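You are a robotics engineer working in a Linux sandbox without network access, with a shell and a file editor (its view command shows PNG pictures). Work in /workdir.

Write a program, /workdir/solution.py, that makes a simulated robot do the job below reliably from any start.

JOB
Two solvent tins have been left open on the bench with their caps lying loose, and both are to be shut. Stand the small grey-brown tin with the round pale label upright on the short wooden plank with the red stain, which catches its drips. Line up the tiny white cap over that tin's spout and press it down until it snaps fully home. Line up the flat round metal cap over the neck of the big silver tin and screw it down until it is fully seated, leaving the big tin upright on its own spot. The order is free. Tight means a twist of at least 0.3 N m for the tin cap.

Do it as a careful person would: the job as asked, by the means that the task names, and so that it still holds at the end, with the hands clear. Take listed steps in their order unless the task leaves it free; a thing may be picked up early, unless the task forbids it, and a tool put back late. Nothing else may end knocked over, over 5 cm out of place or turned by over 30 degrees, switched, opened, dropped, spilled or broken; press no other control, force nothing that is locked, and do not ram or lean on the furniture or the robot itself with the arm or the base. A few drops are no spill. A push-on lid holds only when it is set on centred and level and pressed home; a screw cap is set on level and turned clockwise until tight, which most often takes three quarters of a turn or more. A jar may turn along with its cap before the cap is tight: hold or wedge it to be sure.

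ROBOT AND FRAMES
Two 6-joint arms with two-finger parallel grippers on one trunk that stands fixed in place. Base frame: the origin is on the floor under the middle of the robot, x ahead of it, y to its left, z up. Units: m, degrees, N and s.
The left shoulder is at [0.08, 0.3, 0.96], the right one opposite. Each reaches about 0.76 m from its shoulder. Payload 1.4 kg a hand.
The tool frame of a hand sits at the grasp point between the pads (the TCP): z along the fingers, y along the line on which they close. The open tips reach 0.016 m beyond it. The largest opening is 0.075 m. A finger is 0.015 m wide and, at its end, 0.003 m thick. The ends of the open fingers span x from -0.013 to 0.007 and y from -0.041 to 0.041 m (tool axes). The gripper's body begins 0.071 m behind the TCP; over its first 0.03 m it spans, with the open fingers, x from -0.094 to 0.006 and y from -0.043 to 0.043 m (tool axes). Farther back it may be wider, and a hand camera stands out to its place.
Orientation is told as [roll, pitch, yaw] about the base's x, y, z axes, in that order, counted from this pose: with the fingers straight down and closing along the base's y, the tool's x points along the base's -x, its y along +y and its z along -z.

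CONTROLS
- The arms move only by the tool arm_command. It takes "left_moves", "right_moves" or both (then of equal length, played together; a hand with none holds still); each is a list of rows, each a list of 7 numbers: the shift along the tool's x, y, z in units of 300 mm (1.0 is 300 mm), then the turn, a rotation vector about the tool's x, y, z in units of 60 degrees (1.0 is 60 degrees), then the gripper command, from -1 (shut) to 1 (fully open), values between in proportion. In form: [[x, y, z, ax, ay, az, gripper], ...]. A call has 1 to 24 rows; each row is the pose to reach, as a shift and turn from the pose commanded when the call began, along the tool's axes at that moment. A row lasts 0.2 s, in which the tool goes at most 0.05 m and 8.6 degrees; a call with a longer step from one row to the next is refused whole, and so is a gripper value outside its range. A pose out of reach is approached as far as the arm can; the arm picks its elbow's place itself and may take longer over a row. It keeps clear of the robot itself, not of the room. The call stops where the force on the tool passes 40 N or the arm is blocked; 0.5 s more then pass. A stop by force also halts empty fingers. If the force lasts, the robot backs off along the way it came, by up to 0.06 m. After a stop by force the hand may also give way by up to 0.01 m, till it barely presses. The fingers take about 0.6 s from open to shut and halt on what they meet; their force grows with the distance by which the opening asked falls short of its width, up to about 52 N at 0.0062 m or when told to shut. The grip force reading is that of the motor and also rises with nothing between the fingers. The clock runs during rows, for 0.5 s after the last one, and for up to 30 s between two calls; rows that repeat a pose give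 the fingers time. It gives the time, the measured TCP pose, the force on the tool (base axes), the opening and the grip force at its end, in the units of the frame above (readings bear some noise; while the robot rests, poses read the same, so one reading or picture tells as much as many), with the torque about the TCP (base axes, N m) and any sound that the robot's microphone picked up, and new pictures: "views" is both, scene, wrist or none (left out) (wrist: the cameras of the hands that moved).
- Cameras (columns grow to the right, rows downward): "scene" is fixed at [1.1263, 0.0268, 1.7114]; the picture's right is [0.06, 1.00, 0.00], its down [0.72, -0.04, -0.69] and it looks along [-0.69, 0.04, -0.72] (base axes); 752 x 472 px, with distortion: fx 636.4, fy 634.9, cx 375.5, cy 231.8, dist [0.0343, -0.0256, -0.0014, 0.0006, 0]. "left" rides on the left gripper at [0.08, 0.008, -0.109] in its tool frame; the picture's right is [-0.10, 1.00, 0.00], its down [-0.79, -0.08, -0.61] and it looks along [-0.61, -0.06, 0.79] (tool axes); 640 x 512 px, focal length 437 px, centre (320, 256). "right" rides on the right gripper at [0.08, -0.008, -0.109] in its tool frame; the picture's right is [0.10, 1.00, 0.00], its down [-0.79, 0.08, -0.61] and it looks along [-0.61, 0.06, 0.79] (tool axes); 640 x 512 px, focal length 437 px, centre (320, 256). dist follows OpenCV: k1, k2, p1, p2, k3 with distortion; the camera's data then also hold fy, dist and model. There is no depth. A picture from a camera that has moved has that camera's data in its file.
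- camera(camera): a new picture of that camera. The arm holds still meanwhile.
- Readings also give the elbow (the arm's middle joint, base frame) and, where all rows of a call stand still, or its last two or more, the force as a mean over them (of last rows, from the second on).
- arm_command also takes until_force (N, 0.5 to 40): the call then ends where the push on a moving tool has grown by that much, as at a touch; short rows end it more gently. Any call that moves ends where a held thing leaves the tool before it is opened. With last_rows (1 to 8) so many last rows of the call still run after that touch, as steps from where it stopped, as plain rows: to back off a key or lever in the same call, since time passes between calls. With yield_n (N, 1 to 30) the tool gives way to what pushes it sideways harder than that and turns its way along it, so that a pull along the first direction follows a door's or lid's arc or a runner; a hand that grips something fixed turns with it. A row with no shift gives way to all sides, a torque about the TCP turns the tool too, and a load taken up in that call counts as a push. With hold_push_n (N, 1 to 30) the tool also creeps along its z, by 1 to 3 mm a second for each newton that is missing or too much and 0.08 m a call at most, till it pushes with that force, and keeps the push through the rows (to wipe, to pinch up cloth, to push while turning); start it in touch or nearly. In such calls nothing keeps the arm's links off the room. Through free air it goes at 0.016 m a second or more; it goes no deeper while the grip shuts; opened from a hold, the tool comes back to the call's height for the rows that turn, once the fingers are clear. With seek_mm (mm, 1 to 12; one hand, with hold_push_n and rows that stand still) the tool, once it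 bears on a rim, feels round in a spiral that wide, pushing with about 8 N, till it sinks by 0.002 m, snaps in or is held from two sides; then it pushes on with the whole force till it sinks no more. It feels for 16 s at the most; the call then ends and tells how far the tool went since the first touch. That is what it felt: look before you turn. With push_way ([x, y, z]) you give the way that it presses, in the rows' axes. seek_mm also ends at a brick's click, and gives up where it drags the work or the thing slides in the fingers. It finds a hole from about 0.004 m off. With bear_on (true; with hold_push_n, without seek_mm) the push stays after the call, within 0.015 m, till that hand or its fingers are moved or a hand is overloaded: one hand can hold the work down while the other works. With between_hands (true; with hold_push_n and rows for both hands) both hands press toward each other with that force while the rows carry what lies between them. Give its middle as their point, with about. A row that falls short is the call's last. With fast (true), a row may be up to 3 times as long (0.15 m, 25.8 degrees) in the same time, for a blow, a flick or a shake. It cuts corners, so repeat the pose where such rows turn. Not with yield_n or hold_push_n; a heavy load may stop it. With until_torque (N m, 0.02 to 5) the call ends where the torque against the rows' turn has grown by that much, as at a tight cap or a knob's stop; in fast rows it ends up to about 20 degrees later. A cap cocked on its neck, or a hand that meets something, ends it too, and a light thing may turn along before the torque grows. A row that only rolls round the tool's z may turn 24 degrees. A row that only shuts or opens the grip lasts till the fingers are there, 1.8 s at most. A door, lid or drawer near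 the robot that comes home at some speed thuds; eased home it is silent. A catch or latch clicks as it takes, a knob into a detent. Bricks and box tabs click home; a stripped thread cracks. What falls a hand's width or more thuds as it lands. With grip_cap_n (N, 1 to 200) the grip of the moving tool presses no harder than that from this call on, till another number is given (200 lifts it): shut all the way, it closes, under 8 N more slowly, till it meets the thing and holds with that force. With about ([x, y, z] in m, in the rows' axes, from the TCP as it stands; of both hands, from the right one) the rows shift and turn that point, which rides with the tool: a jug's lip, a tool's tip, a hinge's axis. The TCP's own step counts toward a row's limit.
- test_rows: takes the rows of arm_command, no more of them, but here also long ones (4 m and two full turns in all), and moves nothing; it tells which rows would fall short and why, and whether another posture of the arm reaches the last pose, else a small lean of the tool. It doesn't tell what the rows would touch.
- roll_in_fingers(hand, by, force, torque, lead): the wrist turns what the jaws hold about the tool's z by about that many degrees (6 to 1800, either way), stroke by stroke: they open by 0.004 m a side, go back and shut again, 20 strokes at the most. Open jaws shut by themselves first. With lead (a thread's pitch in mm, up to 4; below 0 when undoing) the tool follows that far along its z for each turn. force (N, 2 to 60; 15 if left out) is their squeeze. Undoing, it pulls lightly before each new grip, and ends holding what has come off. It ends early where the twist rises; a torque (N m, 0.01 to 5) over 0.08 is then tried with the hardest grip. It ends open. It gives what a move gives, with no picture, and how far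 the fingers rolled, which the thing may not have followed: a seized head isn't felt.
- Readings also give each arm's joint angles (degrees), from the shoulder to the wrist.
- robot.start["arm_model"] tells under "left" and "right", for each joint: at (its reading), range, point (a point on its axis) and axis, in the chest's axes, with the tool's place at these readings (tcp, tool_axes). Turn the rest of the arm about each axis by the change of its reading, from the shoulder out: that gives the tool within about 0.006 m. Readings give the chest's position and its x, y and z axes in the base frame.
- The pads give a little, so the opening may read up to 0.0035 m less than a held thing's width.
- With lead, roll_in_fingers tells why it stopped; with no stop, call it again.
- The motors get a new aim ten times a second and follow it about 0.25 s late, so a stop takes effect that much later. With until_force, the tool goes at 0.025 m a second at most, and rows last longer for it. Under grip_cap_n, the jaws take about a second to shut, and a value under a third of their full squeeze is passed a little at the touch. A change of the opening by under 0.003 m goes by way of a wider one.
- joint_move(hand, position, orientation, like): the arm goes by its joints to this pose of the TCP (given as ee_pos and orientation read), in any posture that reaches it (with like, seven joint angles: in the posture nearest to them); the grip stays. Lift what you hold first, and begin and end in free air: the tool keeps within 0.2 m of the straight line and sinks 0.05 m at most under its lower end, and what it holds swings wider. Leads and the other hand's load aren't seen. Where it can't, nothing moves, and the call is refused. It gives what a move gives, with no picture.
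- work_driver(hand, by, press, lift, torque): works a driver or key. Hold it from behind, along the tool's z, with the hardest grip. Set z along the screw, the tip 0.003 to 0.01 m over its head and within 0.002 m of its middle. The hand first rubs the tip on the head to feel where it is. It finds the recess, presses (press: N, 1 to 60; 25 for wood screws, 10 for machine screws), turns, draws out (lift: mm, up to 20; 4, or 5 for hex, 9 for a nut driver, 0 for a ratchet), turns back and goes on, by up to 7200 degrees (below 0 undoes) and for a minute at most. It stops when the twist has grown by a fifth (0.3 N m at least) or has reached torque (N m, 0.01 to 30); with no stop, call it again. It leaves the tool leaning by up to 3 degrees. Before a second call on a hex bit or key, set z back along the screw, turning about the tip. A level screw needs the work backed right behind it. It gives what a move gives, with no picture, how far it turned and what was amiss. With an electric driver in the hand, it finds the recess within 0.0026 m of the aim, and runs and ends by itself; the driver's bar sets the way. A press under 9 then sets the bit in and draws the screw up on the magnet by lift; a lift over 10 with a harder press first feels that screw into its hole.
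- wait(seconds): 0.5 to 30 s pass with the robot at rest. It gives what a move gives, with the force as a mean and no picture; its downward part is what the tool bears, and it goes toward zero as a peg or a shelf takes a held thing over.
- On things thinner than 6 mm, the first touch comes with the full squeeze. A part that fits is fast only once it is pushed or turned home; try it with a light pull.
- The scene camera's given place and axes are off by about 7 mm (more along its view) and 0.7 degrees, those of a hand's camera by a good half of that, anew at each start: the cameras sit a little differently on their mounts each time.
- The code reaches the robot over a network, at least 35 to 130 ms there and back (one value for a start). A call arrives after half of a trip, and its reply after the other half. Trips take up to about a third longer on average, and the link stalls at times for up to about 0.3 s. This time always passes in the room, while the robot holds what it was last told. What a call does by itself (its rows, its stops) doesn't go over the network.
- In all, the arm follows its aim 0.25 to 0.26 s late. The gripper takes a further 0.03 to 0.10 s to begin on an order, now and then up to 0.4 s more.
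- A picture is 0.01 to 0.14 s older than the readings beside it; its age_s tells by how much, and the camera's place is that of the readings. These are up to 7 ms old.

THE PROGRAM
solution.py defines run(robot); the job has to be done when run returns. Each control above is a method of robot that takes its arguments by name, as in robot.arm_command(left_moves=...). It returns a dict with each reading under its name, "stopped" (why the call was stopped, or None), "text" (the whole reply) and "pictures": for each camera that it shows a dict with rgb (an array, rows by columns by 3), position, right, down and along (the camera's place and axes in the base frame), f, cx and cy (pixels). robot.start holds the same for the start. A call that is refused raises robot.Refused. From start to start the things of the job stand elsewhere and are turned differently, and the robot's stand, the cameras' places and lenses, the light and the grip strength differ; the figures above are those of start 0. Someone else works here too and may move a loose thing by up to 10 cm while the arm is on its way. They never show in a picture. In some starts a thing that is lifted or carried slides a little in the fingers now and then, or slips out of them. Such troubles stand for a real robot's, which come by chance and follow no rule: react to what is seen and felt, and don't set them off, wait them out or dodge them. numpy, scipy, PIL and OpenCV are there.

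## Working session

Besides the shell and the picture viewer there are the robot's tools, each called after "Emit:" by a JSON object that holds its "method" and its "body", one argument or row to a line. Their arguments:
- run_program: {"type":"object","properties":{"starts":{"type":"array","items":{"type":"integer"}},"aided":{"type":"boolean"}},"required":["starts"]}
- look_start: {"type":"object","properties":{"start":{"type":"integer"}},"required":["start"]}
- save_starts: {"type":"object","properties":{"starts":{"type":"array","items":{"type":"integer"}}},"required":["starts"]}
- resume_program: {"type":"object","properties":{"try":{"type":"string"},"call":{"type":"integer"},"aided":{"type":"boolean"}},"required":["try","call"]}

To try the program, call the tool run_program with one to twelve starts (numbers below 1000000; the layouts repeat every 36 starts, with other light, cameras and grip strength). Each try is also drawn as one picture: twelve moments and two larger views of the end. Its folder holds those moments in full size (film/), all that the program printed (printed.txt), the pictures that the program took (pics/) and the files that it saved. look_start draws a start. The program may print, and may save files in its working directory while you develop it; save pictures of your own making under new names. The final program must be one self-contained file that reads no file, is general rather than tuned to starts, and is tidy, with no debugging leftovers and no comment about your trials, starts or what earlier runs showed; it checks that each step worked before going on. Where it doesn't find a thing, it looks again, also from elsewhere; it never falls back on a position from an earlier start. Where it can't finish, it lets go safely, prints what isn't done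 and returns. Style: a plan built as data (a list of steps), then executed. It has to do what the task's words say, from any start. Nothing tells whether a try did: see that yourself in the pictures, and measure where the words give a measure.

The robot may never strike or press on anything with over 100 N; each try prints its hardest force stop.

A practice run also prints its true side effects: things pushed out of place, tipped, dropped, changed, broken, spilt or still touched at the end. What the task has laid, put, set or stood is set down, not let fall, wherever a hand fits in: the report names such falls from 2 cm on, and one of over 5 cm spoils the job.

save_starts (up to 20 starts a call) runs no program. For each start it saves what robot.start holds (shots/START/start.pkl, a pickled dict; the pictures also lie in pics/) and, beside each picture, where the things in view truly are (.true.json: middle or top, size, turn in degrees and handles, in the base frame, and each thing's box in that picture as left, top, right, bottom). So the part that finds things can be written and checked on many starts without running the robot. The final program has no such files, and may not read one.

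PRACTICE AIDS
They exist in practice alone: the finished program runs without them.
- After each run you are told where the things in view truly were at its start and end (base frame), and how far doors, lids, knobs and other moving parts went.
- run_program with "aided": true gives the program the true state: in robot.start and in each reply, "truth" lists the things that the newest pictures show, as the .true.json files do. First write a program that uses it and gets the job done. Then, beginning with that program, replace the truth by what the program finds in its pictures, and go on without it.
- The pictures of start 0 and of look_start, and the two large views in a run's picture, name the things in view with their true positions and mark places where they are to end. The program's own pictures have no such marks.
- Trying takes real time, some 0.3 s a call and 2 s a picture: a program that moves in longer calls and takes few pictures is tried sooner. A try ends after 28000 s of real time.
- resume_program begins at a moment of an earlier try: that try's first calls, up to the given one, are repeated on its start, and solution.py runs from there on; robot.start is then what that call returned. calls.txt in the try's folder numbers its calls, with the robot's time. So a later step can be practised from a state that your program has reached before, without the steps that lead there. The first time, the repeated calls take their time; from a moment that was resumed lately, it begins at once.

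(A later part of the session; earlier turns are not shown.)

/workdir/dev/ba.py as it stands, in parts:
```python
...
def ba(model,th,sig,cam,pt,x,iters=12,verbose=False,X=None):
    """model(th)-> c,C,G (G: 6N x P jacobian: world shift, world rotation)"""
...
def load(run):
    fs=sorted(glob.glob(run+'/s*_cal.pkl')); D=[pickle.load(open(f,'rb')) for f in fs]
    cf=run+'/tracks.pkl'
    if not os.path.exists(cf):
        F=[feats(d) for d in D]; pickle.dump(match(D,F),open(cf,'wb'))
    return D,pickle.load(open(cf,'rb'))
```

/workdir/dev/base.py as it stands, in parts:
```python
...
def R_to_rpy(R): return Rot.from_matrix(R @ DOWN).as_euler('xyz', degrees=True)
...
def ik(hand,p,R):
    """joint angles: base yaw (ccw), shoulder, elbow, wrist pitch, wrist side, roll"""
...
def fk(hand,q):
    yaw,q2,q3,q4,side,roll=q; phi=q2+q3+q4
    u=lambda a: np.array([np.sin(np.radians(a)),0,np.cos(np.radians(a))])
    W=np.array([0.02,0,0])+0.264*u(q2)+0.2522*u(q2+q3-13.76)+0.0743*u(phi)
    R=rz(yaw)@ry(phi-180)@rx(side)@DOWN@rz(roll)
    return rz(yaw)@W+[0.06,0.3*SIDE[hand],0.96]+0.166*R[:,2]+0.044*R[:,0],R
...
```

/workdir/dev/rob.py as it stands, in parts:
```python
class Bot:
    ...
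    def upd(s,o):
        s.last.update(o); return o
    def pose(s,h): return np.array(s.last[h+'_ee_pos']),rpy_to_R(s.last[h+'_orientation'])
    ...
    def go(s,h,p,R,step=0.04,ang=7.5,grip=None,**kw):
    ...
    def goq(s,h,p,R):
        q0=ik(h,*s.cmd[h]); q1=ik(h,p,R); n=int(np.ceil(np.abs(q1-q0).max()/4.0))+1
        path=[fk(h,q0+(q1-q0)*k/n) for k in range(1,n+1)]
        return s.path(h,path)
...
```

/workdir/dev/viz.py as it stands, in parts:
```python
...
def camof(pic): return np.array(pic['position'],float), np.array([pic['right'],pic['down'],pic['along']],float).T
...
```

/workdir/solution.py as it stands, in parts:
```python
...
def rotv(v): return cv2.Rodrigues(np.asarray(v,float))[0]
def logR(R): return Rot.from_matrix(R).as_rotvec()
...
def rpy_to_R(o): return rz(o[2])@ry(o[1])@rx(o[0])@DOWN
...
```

```bash
cd /workdir && cat runs/006_start0/printed.txt | cut -c1-200
```

```text
[2.7] jm right p[0.6026, -0.3596, 1.0755] o[0.3, -61.4, -0.6] F[6.5, -0.7, 3.3] T[0.03, 0.06, -0.02] w0.0749 g0.0 q[-8.1, 18.9, 0.0, 80.3, 19.6, 83.2, -3.6] stop=None
2.7 start q [ 0.19  0.9  -0.62  0.3  -0.43  0.3 ] err [-0.19 -0.9   0.62 -0.3   0.43 -0.3 ] dp [ 2.6  0.4 -4.5] F [6.5, -0.7, 3.3] [0.03, 0.06, -0.02] None
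4.3 wait q [ 0.16  0.88 -0.6   0.29 -0.41  0.29] err [-0.16 -0.88  0.6  -0.29  0.41 -0.29] dp [ 2.5  0.2 -4.5] F [4.8, -0.2, 1.0] [0.02, 0.02, -0.05] None
6.0 wait q [ 0.16  0.88 -0.57  0.27 -0.41  0.29] err [-0.16 -0.88  0.57 -0.27  0.41 -0.29] dp [ 2.5  0.2 -4.6] F [6.2, 0.8, 2.0] [0.01, 0.02, -0.06] None
7.7 wait q [ 0.16  0.86 -0.54  0.26 -0.4   0.29] err [-0.16 -0.86  0.54 -0.26  0.4  -0.29] dp [ 2.4  0.2 -4.6] F [4.5, -0.2, 2.5] [0.0, -0.03, -0.05] None
8.5 step 0.2 q [ 0.29  0.81 -0.32  0.39 -0.44  0.32] err [-0.09 -0.61  0.52 -0.19  0.64 -0.12] dp [ 1.6  1.5 -6.3] F [3.7, -1.5, 1.3] [0.01, 0.0, -0.06] None
9.3 step 0.2 q [0.37 0.72 0.11 0.48 0.09 0.41] err [ 0.03 -0.32  0.29 -0.08  0.31 -0.01] dp [ 0.3  4.1 -9. ] F [3.2, -0.9, 0.8] [-0.05, -0.01, -0.02] None
10.2 step 0.2 q [0.42 0.77 0.18 0.48 0.25 0.47] err [ 0.18 -0.17  0.42  0.12  0.35  0.13] dp [ 0.3  5.1 -9.9] F [-1.4, -0.9, -0.9] [-0.05, -0.05, 0.01] None
11.0 step 0.2 q [0.56 0.81 0.54 0.77 0.21 0.57] err [ 0.24 -0.01  0.26  0.03  0.59  0.23] dp [ -1.2   6.6 -14. ] F [-1.4, 0.2, -0.7] [0.0, -0.01, -0.05] None
11.8 step 0.2 q [0.64 0.81 0.68 0.88 1.09 0.78] err [ 0.36  0.19  0.32  0.12 -0.09  0.22] dp [ -1.7  10.1 -15.2] F [-2.8, -1.1, -0.8] [-0.07, -0.06, 0.0] None
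12.7 step 0.2 q [0.95 0.78 1.14 0.74 1.09 0.86] err [0.25 0.42 0.06 0.46 0.11 0.34] dp [ -2.3  13.2 -18. ] F [1.4, -0.8, 1.3] [-0.07, 0.05, 0.02] None
13.5 step 0.2 q [1.28 0.99 1.02 1.15 1.17 0.93] err [0.12 0.41 0.38 0.25 0.23 0.47] dp [ -2.5  16.6 -20.3] F [-1.6, -0.5, 1.8] [-0.04, -0.01, 0.04] None
14.3 step 0.2 q [1.33 0.99 1.72 1.04 1.43 1.39] err [ 0.27  0.61 -0.12  0.56  0.17  0.21] dp [ -4.   18.4 -25.1] F [1.2, -0.7, 2.8] [-0.02, 0.04, 0.01] None
15.2 step -0.2 q [1.3  1.04 1.59 1.22 1.34 1.31] err [ 0.1   0.36 -0.19  0.18  0.06  0.09] dp [ -4.1  17.8 -25.2] F [-7.0, -0.3, -2.2] [-0.02, -0.07, 0.02] None
16.0 step -0.2 q [1.27 1.05 1.46 1.34 1.36 1.3 ] err [-0.07  0.15 -0.26 -0.14 -0.16 -0.1 ] dp [ -4.1  17.6 -24.7] F [-5.2, -0.2, -4.8] [0.02, -0.12, 0.01] None
17.1 step -0.2 q [0.99 1.01 1.18 1.26 1.07 1.02] err [ 0.01 -0.01 -0.18 -0.26 -0.07 -0.02] dp [ -3.4  13.8 -22.1] F [2.8, 0.2, 0.7] [-0.01, 0.11, -0.1] None
17.9 step -0.2 q [1.09 0.99 1.05 1.31 0.83 0.82] err [-0.29 -0.19 -0.25 -0.51 -0.03 -0.02] dp [ -3.2  13.8 -21.1] F [2.9, -0.5, -0.1] [0.03, 0.06, 0.07] None
18.7 step -0.2 q [0.98 0.98 1.09 0.78 0.64 0.81] err [-0.38 -0.38 -0.49 -0.18 -0.04 -0.21] dp [ -1.9  12.1 -19.6] F [-3.1, 0.5, -2.7] [0.03, -0.02, -0.01] None
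19.6 step -0.2 q [0.75 0.98 0.63 0.73 0.46 0.69] err [-0.35 -0.58 -0.23 -0.33 -0.06 -0.29] dp [ -0.8   9.1 -16. ] F [3.7, 0.0, 0.3] [0.07, 0.1, 0.04] None
20.4 step -0.2 q [0.4  0.95 0.58 0.71 0.49 0.63] err [-0.2  -0.75 -0.38 -0.51 -0.29 -0.43] dp [ -1.    5.9 -15.3] F [3.9, 0.6, 0.0] [0.09, 0.14, -0.02] None
21.3 step -0.2 q [ 0.31  0.94 -0.13  0.61  0.19  0.22] err [-0.31 -0.94  0.13 -0.61 -0.19 -0.22] dp [ 0.9  3.6 -9.6] F [6.2, -0.7, 1.4] [0.02, 0.1, 0.06] None
22.2 step -0.2 q [-0.12  0.66 -0.08  0.25  0.32  0.13] err [-0.08 -0.86 -0.12 -0.45 -0.52 -0.33] dp [ 0.8 -0.2 -6.2] F [3.2, -0.1, -0.1] [0.01, 0.07, -0.01] None
23.0 step -0.2 q [-0.23  0.61 -0.06  0.04 -0.14 -0.19] err [-0.17 -1.01 -0.34 -0.44 -0.26 -0.21] dp [ 1.  -2.9 -5.3] F [0.0, -0.1, -2.4] [0.03, 0.05, 0.01] None
23.9 step 0.2 q [-0.2   0.5  -0.17  0.08  0.04 -0.19] err [-0.   -0.7  -0.03 -0.28 -0.24 -0.01] dp [ 1.  -2.1 -3.5] F [-1.5, 0.1, -2.6] [0.01, -0.01, 0.01] None
24.7 step 0.2 q [ 0.04  0.5  -0.1  -0.   -0.1  -0.17] err [-0.04 -0.5   0.1   0.    0.1   0.17] dp [ 1.3 -0.2 -3.8] F [3.6, -1.0, 0.9] [-0.04, 0.06, 0.02] None
25.6 step 0.2 q [ 0.03  0.56  0.31 -0.05  0.15  0.01] err [ 0.17 -0.36 -0.11  0.25  0.05  0.19] dp [ 0.6  0.6 -7.3] F [-4.5, 0.6, -2.1] [0.01, -0.1, -0.11] None
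26.5 step 0.2 q [ 0.16  0.5   0.43 -0.11  0.27  0.21] err [ 0.24 -0.1  -0.03  0.51  0.13  0.19] dp [ 0.5  2.4 -7.5] F [3.5, -2.0, 2.4] [-0.05, 0.07, 0.01] None
27.3 step 0.2 q [0.38 0.46 0.69 0.49 0.45 0.33] err [ 0.22  0.14 -0.09  0.11  0.15  0.27] dp [ -1.6   5.4 -11. ] F [-2.6, -0.3, -1.6] [-0.03, -0.06, 0.0] None
28.1 step 0.2 q [0.59 0.52 0.84 0.47 0.46 0.46] err [ 0.21  0.28 -0.04  0.33  0.34  0.34] dp [ -1.6   7.6 -12.7] F [3.3, -1.2, 2.1] [-0.02, 0.04, -0.02] None
29.0 step 0.2 q [0.88 0.62 0.78 0.94 0.59 0.55] err [0.12 0.38 0.22 0.06 0.41 0.45] dp [ -2.3  10.8 -14.6] F [0.3, -0.6, 1.0] [-0.03, 0.04, 0.03] None
31.6 wait q [0.9  0.61 0.84 0.89 0.57 0.56] err [0.1  0.39 0.16 0.11 0.43 0.44] dp [ -2.3  11.  -14.8] F [0.3, -0.1, 1.9] [0.0, 0.0, -0.03] None
34.2 wait q [0.91 0.58 0.92 0.84 0.56 0.57] err [0.09 0.42 0.08 0.16 0.44 0.43] dp [ -2.4  11.1 -15. ] F [0.4, -0.8, 1.5] [0.0, 0.01, -0.01] None
35.3 step 3 q [3.76 3.5  3.61 3.69 3.73 3.64] err [0.24 0.5  0.39 0.31 0.27 0.36] dp [-13.8  50.3 -68.4] F [4.1, -0.8, 3.1] [-0.07, -0.01, 0.02] None
36.4 wait q [3.76 3.48 3.72 3.6  3.73 3.64] err [0.24 0.52 0.28 0.4  0.27 0.36] dp [-13.9  50.3 -68.8] F [0.8, 0.3, 2.1] [-0.08, -0.03, -0.04] None
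37.5 wait q [3.77 3.55 3.59 3.76 3.72 3.65] err [0.23 0.45 0.41 0.24 0.28 0.35] dp [-13.9  50.4 -68.9] F [0.5, -0.1, 1.6] [-0.08, -0.05, -0.02] None
38.6 step -3 q [1.06 1.69 1.63 1.44 1.52 1.17] err [-0.06 -0.69 -0.63 -0.44 -0.52 -0.17] dp [ -4.   15.9 -32.1] F [5.8, -0.5, 0.6] [0.09, 0.1, 0.05] None
39.7 wait q [1.   1.64 1.64 1.19 1.46 1.11] err [-0.   -0.64 -0.64 -0.19 -0.46 -0.11] dp [ -3.4  15.1 -30.9] F [0.8, 0.2, -1.0] [0.06, 0.03, 0.02] None
40.9 wait q [0.99 1.65 1.61 1.22 1.47 1.1 ] err [ 0.01 -0.65 -0.61 -0.22 -0.47 -0.1 ] dp [ -3.4  15.  -30.8] F [1.4, 0.6, -1.0] [0.06, 0.07, 0.0] None
41.9 step -3 q [-1.94 -1.19 -1.92 -1.03 -1.71 -1.86] err [-0.06 -0.81 -0.08 -0.97 -0.29 -0.14] dp [  0.8 -25.3  29.2] F [0.4, 0.5, -2.0] [0.07, 0.06, 0.03] None
43.0 wait q [-1.96 -1.21 -1.93 -1.1  -1.68 -1.85] err [-0.04 -0.79 -0.07 -0.9  -0.32 -0.15] dp [  0.9 -25.4  29.7] F [0.7, 1.1, -2.0] [0.05, 0.01, 0.0] None
44.1 wait q [-1.98 -1.22 -1.98 -1.03 -1.67 -1.85] err [-0.02 -0.78 -0.02 -0.97 -0.33 -0.15] dp [  0.8 -25.5  30. ] F [-0.9, -0.4, -2.2] [0.04, 0.06, 0.01] None
45.2 step 3 q [0.67 0.33 0.79 0.23 0.81 0.5 ] err [0.33 0.67 0.21 0.77 0.19 0.5 ] dp [-1.1  9.3 -9.7] F [4.0, -1.3, 2.4] [-0.03, -0.02, 0.0] None
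46.3 wait q [0.66 0.37 0.83 0.26 0.82 0.48] err [0.34 0.63 0.17 0.74 0.18 0.52] dp [ -1.2   9.2 -10.4] F [-1.0, -0.1, 1.0] [-0.03, -0.02, -0.04] None
47.4 wait q [0.66 0.34 0.88 0.23 0.82 0.48] err [0.34 0.66 0.12 0.77 0.18 0.52] dp [ -1.3   9.2 -10.5] F [-0.7, 0.0, 0.4] [-0.07, -0.09, 0.0] None
48.9 low q [ 0.23 -0.39 -0.79  0.58  0.05  0.36] err [-0.23  0.39  0.79 -0.58 -0.05 -0.36] dp [1.9 2.2 7.2] F [2.6, 0.6, 2.1] [0.07, 0.07, 0.0] None
52.6 z 0.930 q [ 0.06 -0.06  1.04 -1.56  0.24  0.17] err [-0.06  0.64  0.49 -0.55 -0.24 -0.17] dp [ 0.8  1.3 -2.6] F [2.1, 0.2, 2.6] [0.04, 0.15, -0.01] None
53.4 z 0.926 q [ 0.09  0.24  1.75 -2.37  0.2   0.17] err [-0.09  0.59  0.37 -0.58 -0.2  -0.17] dp [ 0.2  1.5 -7.9] F [-3.7, 0.7, 1.0] [0.03, 0.08, 0.02] None
54.2 z 0.922 q [ 0.09  0.55  2.1  -3.13  0.22  0.18] err [-0.09  0.55  0.59 -0.66 -0.22 -0.18] dp [  1.    1.4 -11. ] F [2.3, 0.3, 2.8] [0.03, 0.11, 0.03] None
55.1 z 0.918 q [ 0.12  0.78  2.8  -4.06  0.19  0.21] err [-0.12  0.6   0.45 -0.56 -0.19 -0.21] dp [  0.8   1.7 -15.3] F [0.2, 0.1, 3.2] [0.04, 0.09, 0.03] None
55.9 z 0.914 q [ 0.04  1.2   3.16 -4.85  0.25  0.15] err [-0.04  0.46  0.62 -0.61 -0.25 -0.15] dp [  1.4   1.  -19.4] F [2.3, 0.7, 3.8] [0.01, 0.11, -0.04] None
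56.8 z 0.910 q [ 0.12  1.29  3.65 -5.52  0.21  0.21] err [-0.12  0.67  0.67 -0.76 -0.21 -0.21] dp [  1.4   1.6 -21.7] F [0.4, -0.2, 3.9] [0.01, 0.16, 0.03] None
57.6 z 0.906 q [ 0.14  1.32  3.66 -5.57  0.09  0.23] err [-0.14  0.96  1.18 -1.54 -0.09 -0.23] dp [  1.5   1.5 -21.9] F [-0.1, -0.8, 6.3] [-0.04, 0.08, -0.01] None
58.4 z 0.902 q [ 0.14  1.31  3.8  -5.81  0.1   0.24] err [-0.14  1.29  1.53 -2.13 -0.1  -0.24] dp [  1.6   1.5 -22.2] F [0.1, -0.5, 7.4] [-0.05, 0.11, 0.0] None
59.3 z 0.898 q [ 0.09  1.18  4.24 -6.41  0.17  0.23] err [-0.09  1.76  1.58 -2.35 -0.17 -0.23] dp [  1.6   1.2 -22.5] F [-1.5, -0.3, 9.4] [-0.07, 0.12, 0.03] None
60.1 z 0.894 q [ 0.08  1.14  4.4  -6.64  0.18  0.24] err [-0.08  2.14  1.89 -2.94 -0.18 -0.24] dp [  1.6   1.2 -22.7] F [-3.0, 0.3, 10.4] [-0.06, 0.16, 0.0] None
61.0 z 0.890 q [ 0.03  1.02  4.83 -7.23  0.32  0.16] err [-0.03  2.62  1.92 -3.16 -0.32 -0.16] dp [  1.6   1.1 -23. ] F [-4.1, 0.7, 12.7] [-0.07, 0.13, 0.0] None
61.8 z 0.886 q [ 0.03  0.84  5.27 -7.79  0.35  0.19] err [-0.03  3.17  1.93 -3.41 -0.35 -0.19] dp [  1.5   1.2 -23. ] F [-5.3, 0.7, 12.1] [-0.05, 0.15, -0.02] None
62.6 z 0.882 q [ 0.02  0.77  5.59 -8.24  0.38  0.21] err [-0.02  3.62  2.04 -3.78 -0.38 -0.21] dp [  1.5   1.2 -23.4] F [-7.5, 1.0, 14.6] [-0.06, 0.07, 0.02] None
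63.5 z 0.878 q [-0.01  0.72  5.91 -8.71  0.41  0.21] err [ 0.01  4.06  2.13 -4.12 -0.41 -0.21] dp [  1.5   1.1 -23.9] F [-9.7, 1.4, 15.7] [-0.07, 0.17, 0.0] None
64.3 z 0.874 q [-0.02  0.64  6.22 -9.14  0.44  0.23] err [ 0.02  4.54  2.23 -4.49 -0.44 -0.23] dp [  1.5   1.1 -24.2] F [-10.2, 2.4, 16.9] [-0.05, 0.18, -0.02] None
65.1 z 0.870 q [-0.05  0.45  6.8  -9.92  0.51  0.24] err [ 0.05  5.14  2.05 -4.51 -0.51 -0.24] dp [  1.4   1.  -24.4] F [-10.2, 0.5, 17.8] [-0.02, 0.26, 0.04] None
66.0 z 0.878 q [-0.05  0.37  6.79 -9.85  0.43  0.31] err [ 0.05  4.41  1.25 -2.98 -0.43 -0.31] dp [  1.2   0.9 -23.9] F [-12.4, 0.9, 12.7] [-0.05, 0.04, -0.05] None
66.8 z 0.886 q [-0.03  0.33  6.66 -9.58  0.41  0.31] err [ 0.03  3.68  0.54 -1.63 -0.41 -0.31] dp [  1.    1.  -23.4] F [-12.8, 1.7, 8.9] [-0.06, -0.02, -0.04] None
67.6 z 0.894 q [-0.    0.4   6.2  -8.88  0.46  0.3 ] err [ 0.    2.88  0.09 -0.7  -0.46 -0.3 ] dp [  0.9   1.4 -22.7] F [-10.3, 2.0, 6.2] [-0.02, 0.07, 0.01] None
68.5 z 0.902 q [ 0.14  0.63  5.39 -7.79  0.48  0.28] err [-0.14  1.97 -0.05 -0.14 -0.48 -0.28] dp [  1.2   2.7 -22. ] F [-4.2, 0.3, 3.3] [0.04, 0.13, 0.03] None
69.3 z 0.910 q [-0.02  0.62  4.86 -6.57  0.28  0.23] err [ 0.02  1.34 -0.54  0.28 -0.28 -0.23] dp [ -0.6   0.9 -21.5] F [-6.2, 1.8, -0.7] [0.04, -0.14, 0.0] None
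70.2 z 0.918 q [ 0.04  0.65  3.75 -4.78  0.27  0.21] err [-0.04  0.72 -0.51  0.16 -0.27 -0.21] dp [ -1.3   1.5 -18.8] F [-4.6, 1.0, -2.3] [0.05, -0.08, 0.01] None
71.0 z 0.926 q [ 0.07  0.62  2.6  -3.2   0.31  0.18] err [-0.07  0.21 -0.49  0.25 -0.31 -0.18] dp [ -1.2   1.8 -14.8] F [-2.5, 0.3, -1.3] [0.06, -0.04, 0.03] None
t: 71.0
left_ee_pos: [0.3952, 0.3, 0.889]
left_orientation: [-0.3, 0.4, -0.2]
left_contact_force: [-0.6, -0.1, 0.2]
left_wrist_torque: [-0.01, 0.0, 0.0]
left_grip_width: 0.075
left_grip_force: 0.0
left_joint angles: [-0.1, 26.4, 0.0, 92.8, 61.1, 89.7, -0.3]
left_elbow: [0.2008, 0.3001, 1.1958]
right_ee_pos: [0.5588, -0.3582, 0.9252]
right_orientation: [0.5, -45.0, -0.2]
right_contact_force: [-2.5, 0.3, -1.3]
right_wrist_torque: [0.06, -0.04, 0.03]
right_grip_width: 0.0
right_grip_force: 36.0
right_joint angles: [-8.2, 23.2, 0.0, 98.2, 13.9, 83.9, -5.7]
right_elbow: [0.1826, -0.3187, 1.2027]
right joints allow a turn about the tool's z of: [120.0, -110.0]
chest position: [-0.0001, -0.0, 0.9601]
chest axes: [[1.0, 0.0, 0.0], [0.0, 1.0, 0.0], [0.0, 0.0, 1.0]]
```

```bash
cd /workdir
mkdir -p src && cat > src/a_geom.py <<'E'
import cv2
import numpy as np
from scipy.linalg import block_diag
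from scipy.sparse import coo_matrix
from scipy.sparse.csgraph import connected_components
from scipy.spatial.transform import Rotation

# ---------------------------------------------------------------- geometry

UP = np.array([0.0, 0.0, 1.0])
FINGERS_DOWN = np.diag([-1.0, 1.0, -1.0])


def turn(vector):
    """Rotation matrix of a rotation vector in radians."""
    return cv2.Rodrigues(np.asarray(vector, float))[0]


def turn_of(rotation):
    """Rotation vector, in degrees, of a rotation matrix."""
    return Rotation.from_matrix(rotation).as_rotvec(degrees=True)


def rx(degrees):
    return turn([np.radians(degrees), 0, 0])


def ry(degrees):
    return turn([0, np.radians(degrees), 0])


def rz(degrees):
    return turn([0, 0, np.radians(degrees)])


def aim(yaw, pitch, roll=0.0):
    """Tool axes with the fingers raised by `pitch` from straight down, toward the bearing `yaw`."""
    return rz(yaw) @ ry(-pitch) @ FINGERS_DOWN @ rz(roll)


def heading(yaw):
    return rz(yaw)[:, 0]


def bearing(vector):
    return float(np.degrees(np.arctan2(vector[1], vector[0])))


def wrap(angle, period=360.0):
    return (angle + period / 2) % period - period / 2


def unit(vectors):
    return vectors / np.maximum(np.linalg.norm(vectors, axis=-1, keepdims=True), 1e-12)


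def skew(v):
    return np.cross(np.eye(3), v[..., None, :])


# ---------------------------------------------------------------- arm kinematics

SIDE = {"left": 1, "right": -1}
UPPER_ARM, FOREARM, FOREARM_BEND, WRIST = 0.264, 0.2522, 13.76, 0.0743
TCP_FROM_WRIST = np.array([0.044, 0.0, 0.166])
JOINT_LOW = np.array([-120, -85, 27, -85, -84, -114])
JOINT_HIGH = np.array([120, 112, 172, 86, 84, 114])


def arm_root(hand):
    return np.array([0.06, 0.3 * SIDE[hand], 0.96])


def forward(hand, q):
    """TCP place, tool axes, joint points and joint axes for six joint angles in degrees."""
    swing, pitch = rz(q[0]), q[1] + q[2] + q[3]
    links = [[0, 0, 0], [0.02, 0, 0], UPPER_ARM * ry(q[1])[:, 2],
             FOREARM * ry(q[1] + q[2] - FOREARM_BEND)[:, 2], WRIST * ry(pitch)[:, 2], [0, 0, 0]]
    points = arm_root(hand) + np.cumsum(links, axis=0) @ swing.T
    wrist = swing @ ry(pitch - 180)
    axes = wrist @ rx(q[4]) @ FINGERS_DOWN @ rz(q[5])
    joint_axes = np.array([UP, swing[:, 1], swing[:, 1], swing[:, 1], wrist[:, 0], axes[:, 2]])
    return points[5] + axes @ TCP_FROM_WRIST, axes, points, joint_axes


def inverse(hand, place, axes):
    """The elbow-up joint angles for a tool pose, or None where it is out of reach."""
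    wrist = np.asarray(place) - axes @ TCP_FROM_WRIST - arm_root(hand)
    swing = bearing(wrist)
    local = rz(-swing) @ axes
    side = np.degrees(np.arcsin(np.clip(local[1, 2], -1, 1)))
    pitch = wrap(np.degrees(np.arctan2(local[0, 2], local[2, 2])) - 120) + 120
    out = np.hypot(wrist[0], wrist[1]) - 0.02 - WRIST * np.sin(np.radians(pitch))
    up = wrist[2] - WRIST * np.cos(np.radians(pitch))
    cosine = (out ** 2 + up ** 2 - UPPER_ARM ** 2 - FOREARM ** 2) / (2 * UPPER_ARM * FOREARM)
    if abs(cosine) > 1:
        return None
    bend = np.arccos(cosine)
    shoulder = np.degrees(np.arctan2(out, up) - np.arctan2(FOREARM * np.sin(bend), UPPER_ARM + FOREARM * cosine))
    elbow = np.degrees(bend) + FOREARM_BEND
    roll = bearing(((ry(pitch - 180) @ rx(side) @ FINGERS_DOWN).T @ local)[:, 0])
    return np.array([swing, shoulder, elbow, pitch - shoulder - elbow, side, roll])


def jacobian(hand, q, point):
    """Shift of a point on the hand and turn of the hand for a radian at each joint (6 x 6)."""
    _, _, points, axes = forward(hand, q)
    return np.vstack([np.cross(axes, point - points).T, axes.T])


def gravity_torques(hand, q):
    _, tool, points, axes = forward(hand, q)
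    masses = [(1, 1.5, (points[1] + points[2]) / 2), (2, 1.0, (points[2] + points[3]) / 2),
              (3, 0.8, points[4]), (5, 0.7, points[4] + 0.06 * tool[:, 2])]
    return np.array([sum(axes[j] @ np.cross(at - points[j], -9.8 * mass * UP)
                         for link, mass, at in masses if link >= j) for j in range(6)])
E
cat > dev/t6.py <<'E'
from ba import *
exec(open('/workdir/src/a_geom.py').read())
np.set_printoptions(precision=3,suppress=True,linewidth=200)
MP={'left':np.array([0.08,0.0076,-0.109]),'right':np.array([0.0805,-0.008,-0.109])}
def study(run,src,fixed=None):
    D,(cam,pt,x)=load(run); c,C,X,cov=pickle.load(open(run+'/free.pkl','rb')); N=len(D)
    H=[d['cam'] for d in D]; E=[(np.array(d[h+'_ee_pos']),rpy_to_R(d[h+'_orientation'])) for d,h in zip(D,H)]
    Q=np.array([inverse(h,*e) for h,e in zip(H,E)]); Qc=np.array([inverse(h,*d['cmd'][h]) for d,h in zip(D,H)])
    sg_=np.zeros((N,6))
    for i in range(N):
        sg_[i]=np.tanh((Q[i]-Q[i-1])/0.3) if i and H[i]==H[i-1] else np.tanh((Qc[i]-Q[i])/0.1)
    c1=np.array([camof(d['pic'])[0] for d in D]); C1=np.array([Rot.from_matrix(camof(d['pic'])[1]).as_matrix() for d in D])
    mp={h:np.mean([E[i][1].T@(c1[i]-E[i][0]) for i in range(N) if H[i]==h],0) for h in SIDE}
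    mr={h:Rot.from_matrix([E[i][1].T@C1[i] for i in range(N) if H[i]==h]).mean().as_matrix() for h in SIDE}
    c2=np.array([E[i][0]+E[i][1]@mp[H[i]] for i in range(N)]); C2=np.array([E[i][1]@mr[H[i]] for i in range(N)])
    c0=c1+(c2-c1)*src; C0=np.array([C1[i]@rotv(src*logR(C1[i].T@C2[i])) for i in range(N)])
    G=np.zeros((N,6,24+12))
    for i in range(N):
        J=jacobian(H[i],Q[i],c0[i])*np.pi/180; R=E[i][1]; k=12*(H[i]=='right'); tau=gravity_torques(H[i],Q[i])
        G[i,:,k:k+6]=J; G[i,:3,k+6:k+9]=R*0.001; G[i,3:,k+9:k+12]=R*np.pi/180; G[i,:,24:30]=J*tau; G[i,:,30:36]=J*sg_[i]
    G=np.hstack([G.reshape(6*N,-1),np.eye(6*N)]); sg=np.r_[np.tile([1.5,.5,.5,2.5,2,2.5,3,3,3,.3,.3,.3],2),[.3]*6,[.2]*6,np.tile([.0004]*3+[.0012]*3,N)]
    def model(th):
        t=(G@th).reshape(N,6); return c0+t[:,:3],Rot.from_rotvec(t[:,3:]).as_matrix()@C0,G
    y=np.c_[c-c0,Rot.from_matrix(C@C0.transpose(0,2,1)).as_rotvec()].ravel()
    th=sg**2*(G.T@np.linalg.solve((G*sg**2)@G.T,y))
    th,X2,e,cov=ba(model,th,sg,cam,pt,x,8,X=X.copy())
    r=th[36:].reshape(N,6); print(run,src,'med px',np.median(e).round(3),'res mm',r[:,:3].std(0)*1000,'deg',np.degrees(r[:,3:].std(0)))
    print('  L',th[:12]); print('  R',th[12:24]); print('  flex',th[24:30],'lash',th[30:36]); print('  sd',np.sqrt(np.diag(cov))[:36])
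    m=(abs(X2[:,2]-0.9)<0.015)&(X2[:,0]<0.85)&(X2[:,0]>0.45); A=np.c_[X2[m,:2]-[0.6,0],np.ones(m.sum())]
    print('  plane',least_squares(lambda p:A@p-X2[m,2],[0,0,0.9],loss='cauchy',f_scale=0.001).x*1000)
    print(mp)
for run in ('runs/005_start0','runs/005_start26'):
    for src in (0,0.5,1): study(run,src)
E
python3 dev/t6.py | grep -v array
```

```text
runs/005_start0 0 med px 0.247 res mm [0.204 0.166 0.179] deg [0.054 0.036 0.04 ]
  L [-1.197 -0.21  -0.065 -2.914 -0.705  0.308 -2.519  3.485 -0.341 -0.179  0.509 -0.075]
  R [-1.398 -0.175 -0.051  0.793 -0.205  0.134 -2.037  0.771  3.48   0.255  0.019 -0.01 ]
  flex [ 0.     0.048  0.046  0.24   0.915 -0.   ] lash [-0.153 -0.027 -0.013 -0.015 -0.076 -0.044]
  sd [0.068 0.107 0.224 0.106 0.045 0.293 0.227 0.655 0.334 0.036 0.033 0.291 0.059 0.108 0.233 0.118 0.044 0.293 0.269 0.663 0.305 0.038 0.036 0.291 0.3   0.007 0.031 0.053 0.149 0.3   0.008 0.01  0.011
 0.012 0.013 0.011]
  plane [ -3.113  -3.937 895.089]
runs/005_start0 0.5 med px 0.246 res mm [0.177 0.172 0.16 ] deg [0.046 0.029 0.035]
  L [-1.213 -0.2   -0.161 -2.848 -0.685  0.304 -2.692  3.69  -0.396 -0.215  0.484 -0.079]
  R [-1.381 -0.145 -0.106  0.769 -0.226  0.147 -2.23   0.793  3.61   0.204 -0.002 -0.011]
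  flex [ 0.     0.043  0.058  0.225  0.926 -0.   ] lash [-0.147 -0.023 -0.008 -0.013 -0.072 -0.035]
  sd [0.068 0.107 0.224 0.106 0.045 0.293 0.227 0.656 0.334 0.036 0.033 0.291 0.059 0.108 0.233 0.118 0.044 0.293 0.269 0.664 0.304 0.038 0.036 0.291 0.3   0.007 0.031 0.053 0.149 0.3   0.008 0.01  0.011
 0.012 0.013 0.011]
  plane [ -2.591  -3.146 895.436]
runs/005_start0 1 med px 0.246 res mm [0.186 0.233 0.185] deg [0.043 0.034 0.049]
  L [-1.229 -0.19  -0.258 -2.782 -0.664  0.301 -2.866  3.896 -0.451 -0.251  0.459 -0.084]
  R [-1.365 -0.116 -0.162  0.747 -0.246  0.16  -2.425  0.818  3.739  0.153 -0.023 -0.012]
  flex [ 0.     0.038  0.07   0.209  0.937 -0.   ] lash [-0.141 -0.019 -0.002 -0.011 -0.068 -0.026]
  sd [0.068 0.106 0.224 0.106 0.045 0.293 0.227 0.656 0.333 0.036 0.033 0.291 0.059 0.108 0.233 0.118 0.044 0.293 0.269 0.665 0.304 0.038 0.036 0.291 0.3   0.007 0.031 0.053 0.149 0.3   0.008 0.01  0.011
 0.012 0.013 0.011]
  plane [ -2.059  -2.347 895.787]
runs/005_start26 0 med px 0.226 res mm [0.18  0.205 0.155] deg [0.035 0.034 0.058]
  L [-0.106  0.305  0.042 -1.017  0.586  2.667  0.25  -0.832  1.073  0.137  0.098  0.056]
  R [ 0.528  0.168 -0.033 -1.724 -1.15   2.979 -5.339  0.621  6.619 -0.173  0.013  0.041]
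  flex [ 0.     0.043  0.019  0.261  0.87  -0.   ] lash [-0.135 -0.023 -0.019 -0.029 -0.069 -0.056]
  sd [0.065 0.093 0.225 0.113 0.042 0.293 0.236 0.656 0.343 0.036 0.032 0.291 0.061 0.096 0.234 0.113 0.045 0.293 0.307 0.678 0.32  0.044 0.037 0.291 0.3   0.009 0.03  0.049 0.137 0.3   0.01  0.012 0.013
 0.014 0.013 0.011]
  plane [ -7.014  -1.322 892.833]
runs/005_start26 0.5 med px 0.225 res mm [0.148 0.204 0.123] deg [0.038 0.032 0.064]
  L [-0.101  0.279 -0.032 -0.957  0.572  2.685  0.268 -0.635  1.005  0.097  0.114  0.052]
  R [ 0.556  0.177 -0.024 -1.754 -1.161  3.004 -5.539  0.72   6.541 -0.2   -0.007  0.038]
  flex [ 0.     0.044  0.021  0.27   0.829 -0.   ] lash [-0.13  -0.021 -0.01  -0.015 -0.066 -0.051]
  sd [0.065 0.093 0.225 0.113 0.042 0.293 0.236 0.656 0.343 0.036 0.032 0.291 0.061 0.096 0.234 0.113 0.045 0.293 0.307 0.678 0.32  0.044 0.037 0.291 0.3   0.009 0.03  0.049 0.137 0.3   0.01  0.012 0.013
 0.014 0.013 0.011]
  plane [ -6.756  -0.612 893.121]
runs/005_start26 1 med px 0.225 res mm [0.134 0.222 0.128] deg [0.044 0.036 0.076]
  L [-0.096  0.253 -0.106 -0.897  0.557  2.703  0.285 -0.437  0.936  0.056  0.13   0.049]
  R [ 0.584  0.186 -0.015 -1.783 -1.172  3.03  -5.74   0.818  6.464 -0.226 -0.027  0.034]
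  flex [ 0.     0.046  0.022  0.278  0.789 -0.   ] lash [-0.126 -0.02  -0.001 -0.002 -0.064 -0.045]
  sd [0.065 0.093 0.225 0.113 0.042 0.293 0.236 0.655 0.343 0.036 0.032 0.291 0.061 0.096 0.234 0.113 0.045 0.293 0.307 0.679 0.32  0.044 0.037 0.291 0.3   0.009 0.03  0.049 0.137 0.3   0.01  0.012 0.013
 0.014 0.013 0.011]
  plane [ -6.509   0.084 893.405]
```

```bash
cd /workdir && cat > dev/t7.py <<'E'
import re
exec(open('/workdir/src/a_geom.py').read())
np.set_printoptions(precision=2,suppress=True,linewidth=200)
A=[];B=[]
for l in open('runs/006_start0/printed.txt'):
    if ' err ' not in l: continue
    v=[np.array([float(x) for x in re.split(r'[ ,]+',s.strip())]) for s in re.findall(r'\[([^\]]*)\]',l)]
    low=' z ' in l or 'low' in l
    q0=inverse('right',[0.56,-0.36,0.94],aim(0,45)) if low else inverse('right',[0.6,-0.36,1.08],aim(0,62))
    q=q0+v[0]; J=jacobian('right',q,forward('right',q)[0]); tau=J.T@np.r_[v[3],v[4]]
    A.append(np.radians(v[1])); B.append(tau)
A=np.array(A);B=np.array(B)
for j in range(6):
    k=np.polyfit(A[:,j],B[:,j],1); print(j+1,k,(B[:,j]-np.polyval(k,A[:,j])).std())
E
python3 dev/t7.py
```

```text
1 [-52.43  -0.03] 0.2953596515089932
2 [-80.44  -0.28] 1.0017903952897416
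3 [-93.65  -0.07] 0.9078177518554497
4 [ 3.7  -0.14] 0.7516700607445682
5 [-14.46  -0.01] 0.10037977816817638
6 [-7.41 -0.01] 0.04850491145525006
```

```bash
cd /workdir && cat > dev/e4.py <<'E'
def run(robot):
    np.set_printoptions(precision=2,suppress=True,linewidth=200)
    b=Bot(robot); h='right'; log=[]
    p,R=b.pose(h); b.go(h,p+[-0.02,0,0.12],R)
    p,R=np.array([0.56,-0.36,0.98]),aim(0,50)
    b.upd(robot.joint_move(hand=h,position=list(p),orientation=list(R_to_rpy(R)))); b.cmd[h]=(p,R)
    p=np.array([0.56,-0.36,0.912]); b.go(h,p+[0,0,0.02],R,grip=-1); b.go(h,p,R); q0=ik(h,p,R)
    def rep(tag):
        q=ik(h,*b.pose(h)); qc=ik(h,*b.cmd[h]); print(f"{b.last['t']:.1f}",tag,'q',q-q0,'err',qc-q,'dp',(b.pose(h)[0]-p)*1000,'F',b.last[h+'_contact_force'],b.last[h+'_wrist_torque'],b.last['stopped'])
    rep('touch'); K=np.array([80,80,80,10,10,10.]); J=jacobian(h,q0,p+[0.007,0,-0.011])
    for F in [(0,0,-2),(0,0,-5),(0,0,-10),(0,0,-15),(0,0,-20),(0,0,-25),(0,5,-25),(0,-5,-25),(0,0,-25),(5,0,-25),(-5,0,-25),(0,0,-25),(0,0,-15),(0,0,-5),(0,0,0)]:
        qc=q0+np.degrees(J.T@np.r_[F,0,0,0]/K); b.goq(h,*fk(h,qc)); b.upd(robot.wait(seconds=0.5)); rep(str(F))
    b.go(h,p+[0,0,0.02],R); b.go(h,p,R); rep('touch')
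    for f in (5,15):
        b.upd(robot.arm_command(right_moves=[[0,0,0,0,0,0,-1]]*20,hold_push_n=f,push_way=list(R.T@[0,0,-1.]),bear_on=True)); rep(f'hold {f}'); print(b.last['text'])
    b.upd(robot.arm_command(right_moves=[[*(R.T@[0,0,0.04]/0.3),0,0,0,-1]])); rep('up')
E
cat dev/base.py src/a_geom.py dev/rob.py dev/e4.py > solution.py
```

```text
(no output)
```

Emit:
{"method": "run_program", "body": {
  "starts": [0]
}}

```text
start 0: the program ran to its end; ended at 67 s after 39 calls; force stops 0; side effects: none; picture: runs/007_start0/film.png
truly, at the start (base frame, m): naphtha tin middle [0.62, 0.08, 0.962], turned -90.0 degrees; finish test plank middle [0.666, 0.246, 0.91], turned -102.0 degrees; thinner tin middle [0.64, -0.12, 0.993], turned -90.0 degrees; spout cap middle [0.57, 0.15, 0.908], turned -90.0 degrees; tin cap middle [0.58, -0.02, 0.906], turned -90.0 degrees; nine volt battery middle [0.81, 0.235, 0.924], turned -90.0 degrees; spare pickup middle [0.83, 0.3, 0.908], turned -82.0 degrees; grimy bridge cover middle [0.825, 0.4, 0.908], turned -78.0 degrees
truly, at the end (base frame, m): naphtha tin middle [0.62, 0.08, 0.962], turned -90.0 degrees; finish test plank middle [0.666, 0.246, 0.91], turned -102.0 degrees; thinner tin middle [0.64, -0.12, 0.993], turned -90.0 degrees; spout cap middle [0.57, 0.15, 0.908], turned -90.0 degrees; iron cord middle [0.855, -0.329, 0.906]; tin cap middle [0.58, -0.02, 0.906], turned -90.0 degrees; solder spool middle [0.82, -0.13, 0.917], turned -150.0 degrees; blue pen middle [0.879, -0.61, 0.905], turned -91.0 degrees; nine volt battery middle [0.81, 0.235, 0.924], turned -90.0 degrees; wiring block middle [0.83, -0.035, 0.916], turned -90.0 degrees; brass wool pot middle [0.92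, -0.14, 0.913], turned -90.0 degrees; spare pickup middle [0.83, 0.3, 0.908], turned -82.0 degrees; grimy bridge cover middle [0.825, 0.4, 0.908], turned -78.0 degrees
  6.3] F [4.0, -1.8, -0.3] [-0.03, -0.16, 0.02] None
56.9 touch q [ 0.06 -1.23 -1.15  4.58 -0.26  0.07] err [-0.06  1.23  1.15 -4.58  0.26 -0.07] dp [-8.4  1.1  5.9] F [0.3, 0.0, 7.6] [-0.04, 0.14, -0.03] None
61.5 hold 5 q [ 0.12 -1.39 -0.69  3.97 -0.27  0.13] err [-0.12  1.39  0.69 -3.97  0.27 -0.13] dp [-8.5  1.6  5.7] F [-0.4, -0.4, 7.7] [-0.04, 0.15, 0.0] None
t: 61.5
left_ee_pos: [0.395, 0.3001, 0.889]
left_orientation: [-0.3, 0.4, -0.2]
left_contact_force: [0.2, -0.3, 0.0]
left_mean force: [0.25, -0.05, 0.12]
left_wrist_torque: [-0.03, 0.01, -0.04]
left_grip_width: 0.075
left_grip_force: 0.1
left_joint angles: [-0.1, 26.4, 0.0, 92.8, 61.1, 89.7, -0.3]
left_elbow: [0.1979, 0.2991, 1.1965]
right_ee_pos: [0.5515, -0.3584, 0.9177]
right_orientation: [0.3, -48.1, -0.4]
right_contact_force: [-0.4, -0.4, 7.7]
right_mean force: [-0.44, -0.21, 7.74]
right_still pressing with: 5
right_wrist_torque: [-0.04, 0.15, 0.0]
right_grip_width: 0.0
right_grip_force: 0.1
right_joint angles: [-8.4, 20.7, 0.0, 105.4, 6.1, 83.7, -5.4]
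right_elbow: [0.1714, -0.3183, 1.2061]
right joints allow a turn about the tool's z of: [120.0, -110.0]
chest position: [-0.0001, 0.0002, 0.9601]
chest axes: [[1.0, 0.0, 0.0003], [0.0, 1.0, -0.0001], [-0.0003, 0.0001, 1.0]]
stops so far: 10
66.2 hold 15 q [ 0.07 -2.13  2.21 -0.2  -0.2   0.19] err [-0.07  2.13 -2.21  0.2   0.2  -0.19] dp [-8.8  1.5  3.5] F [-10.8, 1.0, 17.5] [-0.08, 0.22, -0.03] None
t: 66.2
left_ee_pos: [0.3949, 0.3001, 0.8889]
left_orientation: [-0.3, 0.4, -0.2]
left_contact_force: [0.3, -0.1, 0.9]
left_mean force: [0.07, -0.01, 0.04]
left_wrist_torque: [-0.01, -0.02, 0.01]
left_grip_width: 0.075
left_grip_force: 0.1
left_joint angles: [-0.1, 26.4, 0.0, 92.8, 61.1, 89.7, -0.3]
left_elbow: [0.1979, 0.2991, 1.1965]
right_ee_pos: [0.5512, -0.3585, 0.9155]
right_orientation: [0.0, -50.1, -0.2]
right_contact_force: [-10.8, 1.0, 17.5]
right_mean force: [-7.71, 0.76, 15.4]
right_still pressing with: 15
right_wrist_torque: [-0.08, 0.22, -0.03]
right_grip_width: 0.0
right_grip_force: 0.1
right_joint angles: [-8.5, 19.9, 0.0, 108.3, 2.0, 83.7, -5.3]
right_elbow: [0.1669, -0.3166, 1.2093]
right joints allow a turn about the tool's z of: [120.0, -110.0]
chest position: [-0.0006, 0.0, 0.96]
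chest axes: [[1.0, 0.0, 0.0007], [0.0, 1.0, -0.0002], [-0.0007, 0.0002, 1.0]]
stops so far: 10
67.1 up q [ 0.09 -2.09 -0.34  5.03 -0.24  0.25] err [-0.09  2.09  0.34 -5.03  0.24 -0.25] dp [-13.3   2.3   6.4] F [-4.3, 0.2, 0.4] [0.0, -0.11, 0.03] None
```

```bash
cd /workdir && cat runs/007_start0/printed.txt | grep -v '^left\|^chest' | cut -c1-200
```

```text
5.1 touch q [ 0.05 -0.4  -0.82  0.51  0.03  0.11] err [-0.05  0.4   0.82 -0.51 -0.03 -0.11] dp [2.8 0.2 7.5] F [0.3, -0.1, 2.4] [0.02, 0.05, -0.03] None
7.2 (0, 0, -2) q [ 0.1  -0.44 -0.42  0.34 -0.13  0.12] err [-0.1   1.15  0.98  1.51  0.01 -0.12] dp [1.4 0.4 5.6] F [0.9, -0.9, 4.4] [0.03, 0.12, 0.01] None
9.4 (0, 0, -5) q [ 0.01 -0.41 -0.28  0.29 -0.04  0.11] err [-0.01  2.17  1.68  4.34 -0.25 -0.11] dp [ 0.8 -0.1  4.6] F [1.0, 0.5, 6.4] [-0.02, 0.09, -0.05] None
11.8 (0, 0, -10) q [ 0.02 -0.32 -0.24  0.46 -0.08  0.09] err [-0.02  3.83  3.04  8.79 -0.5  -0.09] dp [0.  0.  3.1] F [0.2, 1.0, 11.3] [-0.09, -0.05, -0.02] None
STOP stopped in row 3 (right hand): the arm was blocked (hand on something outside); the commanded pose is now the measured one
14.6 (0, 0, -15) q [ 0.04 -0.48 -0.4  -0.03  0.11  0.  ] err [ 0.03  0.03  0.01 -0.96 -0.06  0.06] dp [2.5 0.3 6.8] F [-0.8, -0.6, 0.5] [-0.03, -0.13, 0.04] None
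STOP stopped in row 6 (right hand): the arm was blocked (hand on something outside); the commanded pose is now the measured one
18.1 (0, 0, -20) q [ 0.02 -0.56  0.41 -1.45  0.15 -0.05] err [-0.03  0.   -0.01 -0.6   0.06 -0.01] dp [3.1 0.1 6. ] F [-1.8, 0.4, 0.7] [0.0, -0.14, 0.01] None
STOP stopped in row 8 (right hand): the arm was blocked (hand on something outside); the commanded pose is now the measured one
21.9 (0, 0, -25) q [ 0.04 -0.33  1.1  -3.81  0.03  0.01] err [-0.06  0.    0.2  -1.4   0.21 -0.06] dp [ 6.9 -0.6  5.9] F [-3.9, 1.3, 0.2] [-0.03, -0.15, 0.0] None
STOP stopped in row 9 (right hand): the arm was blocked (hand on something outside); the commanded pose is now the measured one
26.0 (0, 5, -25) q [ 0.22  0.17  1.09 -5.11 -0.12 -0.01] err [ 0.06 -0.01  0.16 -0.87 -0.11  0.01] dp [10.8  0.   5.5] F [-3.2, 0.6, -0.5] [0.02, -0.13, -0.01] None
STOP stopped in row 9 (right hand): the arm was blocked (hand on something outside); the commanded pose is now the measured one
30.1 (0, -5, -25) q [-0.    0.32  1.   -5.39 -0.2  -0.06] err [-0.04 -0.02  0.05 -1.84  0.15  0.05] dp [11.7 -2.4  5.6] F [-3.6, 0.7, -0.2] [0.01, -0.12, 0.04] None
STOP stopped in row 9 (right hand): the arm was blocked (hand on something outside); the commanded pose is now the measured one
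34.1 (0, 0, -25) q [ 0.07  0.32  1.16 -5.85 -0.19  0.14] err [-0.04  0.    0.12 -1.23  0.08 -0.05] dp [12.4 -1.7  5.8] F [-3.7, 1.2, -0.3] [-0.02, -0.16, 0.0] None
STOP stopped in row 8 (right hand): the arm was blocked (hand on something outside); the commanded pose is now the measured one
38.0 (5, 0, -25) q [ 0.1   0.46  0.99 -5.92 -0.22  0.11] err [-0.01  0.01  0.14 -1.15  0.07  0.01] dp [13.4 -1.7  6. ] F [-4.5, 0.6, -0.8] [0.0, -0.11, -0.03] None
STOP stopped in row 10 (right hand): the arm was blocked (hand on something outside); the commanded pose is now the measured one
42.4 (-5, 0, -25) q [ 0.18  1.1   0.89 -8.19 -0.24  0.05] err [ 0.03 -0.33  0.25 -0.13 -0.01  0.05] dp [20.3 -2.   7.9] F [-0.6, 0.1, -1.0] [0.0, -0.04, 0.0] None
STOP stopped in row 9 (right hand): the arm was blocked (hand on something outside); the commanded pose is now the measured one
46.5 (0, 0, -25) q [ 0.08  1.23  0.67 -7.4  -0.3  -0.05] err [-0.03  0.03  0.1  -1.95  0.11 -0.03] dp [18.8 -3.   5.9] F [-4.0, 0.5, -0.4] [-0.03, -0.13, 0.02] None
STOP stopped in row 7 (right hand): the arm was blocked (hand on something outside); the commanded pose is now the measured one
50.2 (0, 0, -15) q [ 0.08  1.41 -0.46 -5.43 -0.31  0.11] err [-0.02  0.09 -0.03 -1.48  0.08 -0.05] dp [18.3 -2.8  6.3] F [-0.3, 0.9, -0.5] [-0.03, -0.1, 0.02] None
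52.9 (0, 0, -5) q [ 0.09  0.59 -0.51 -1.94 -0.39  0.02] err [-0.09  1.17  1.91  6.56  0.1  -0.02] dp [ 8.3 -1.5  3.7] F [6.8, -0.5, 2.7] [0.0, -0.19, 0.0] None
55.2 (0, 0, 0) q [ 0.02  0.09 -0.73 -0.79 -0.14 -0.01] err [-0.02 -0.09  0.73  0.79  0.14  0.01] dp [ 6.1 -1.2  6.3] F [4.0, -1.8, -0.3] [-0.03, -0.16, 0.02] None
56.9 touch q [ 0.06 -1.23 -1.15  4.58 -0.26  0.07] err [-0.06  1.23  1.15 -4.58  0.26 -0.07] dp [-8.4  1.1  5.9] F [0.3, 0.0, 7.6] [-0.04, 0.14, -0.03] None
61.5 hold 5 q [ 0.12 -1.39 -0.69  3.97 -0.27  0.13] err [-0.12  1.39  0.69 -3.97  0.27 -0.13] dp [-8.5  1.6  5.7] F [-0.4, -0.4, 7.7] [-0.04, 0.15, 0.0] None
t: 61.5
right_ee_pos: [0.5515, -0.3584, 0.9177]
right_orientation: [0.3, -48.1, -0.4]
right_contact_force: [-0.4, -0.4, 7.7]
right_mean force: [-0.44, -0.21, 7.74]
right_still pressing with: 5
right_wrist_torque: [-0.04, 0.15, 0.0]
right_grip_width: 0.0
right_grip_force: 0.1
right_joint angles: [-8.4, 20.7, 0.0, 105.4, 6.1, 83.7, -5.4]
right_elbow: [0.1714, -0.3183, 1.2061]
right joints allow a turn about the tool's z of: [120.0, -110.0]
stops so far: 10
66.2 hold 15 q [ 0.07 -2.13  2.21 -0.2  -0.2   0.19] err [-0.07  2.13 -2.21  0.2   0.2  -0.19] dp [-8.8  1.5  3.5] F [-10.8, 1.0, 17.5] [-0.08, 0.22, -0.03] None
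t: 66.2
right_ee_pos: [0.5512, -0.3585, 0.9155]
right_orientation: [0.0, -50.1, -0.2]
right_contact_force: [-10.8, 1.0, 17.5]
right_mean force: [-7.71, 0.76, 15.4]
right_still pressing with: 15
right_wrist_torque: [-0.08, 0.22, -0.03]
right_grip_width: 0.0
right_grip_force: 0.1
right_joint angles: [-8.5, 19.9, 0.0, 108.3, 2.0, 83.7, -5.3]
right_elbow: [0.1669, -0.3166, 1.2093]
right joints allow a turn about the tool's z of: [120.0, -110.0]
stops so far: 10
67.1 up q [ 0.09 -2.09 -0.34  5.03 -0.24  0.25] err [-0.09  2.09  0.34 -5.03  0.24 -0.25] dp [-13.3   2.3   6.4] F [-4.3, 0.2, 0.4] [0.0, -0.11, 0.03] None
```

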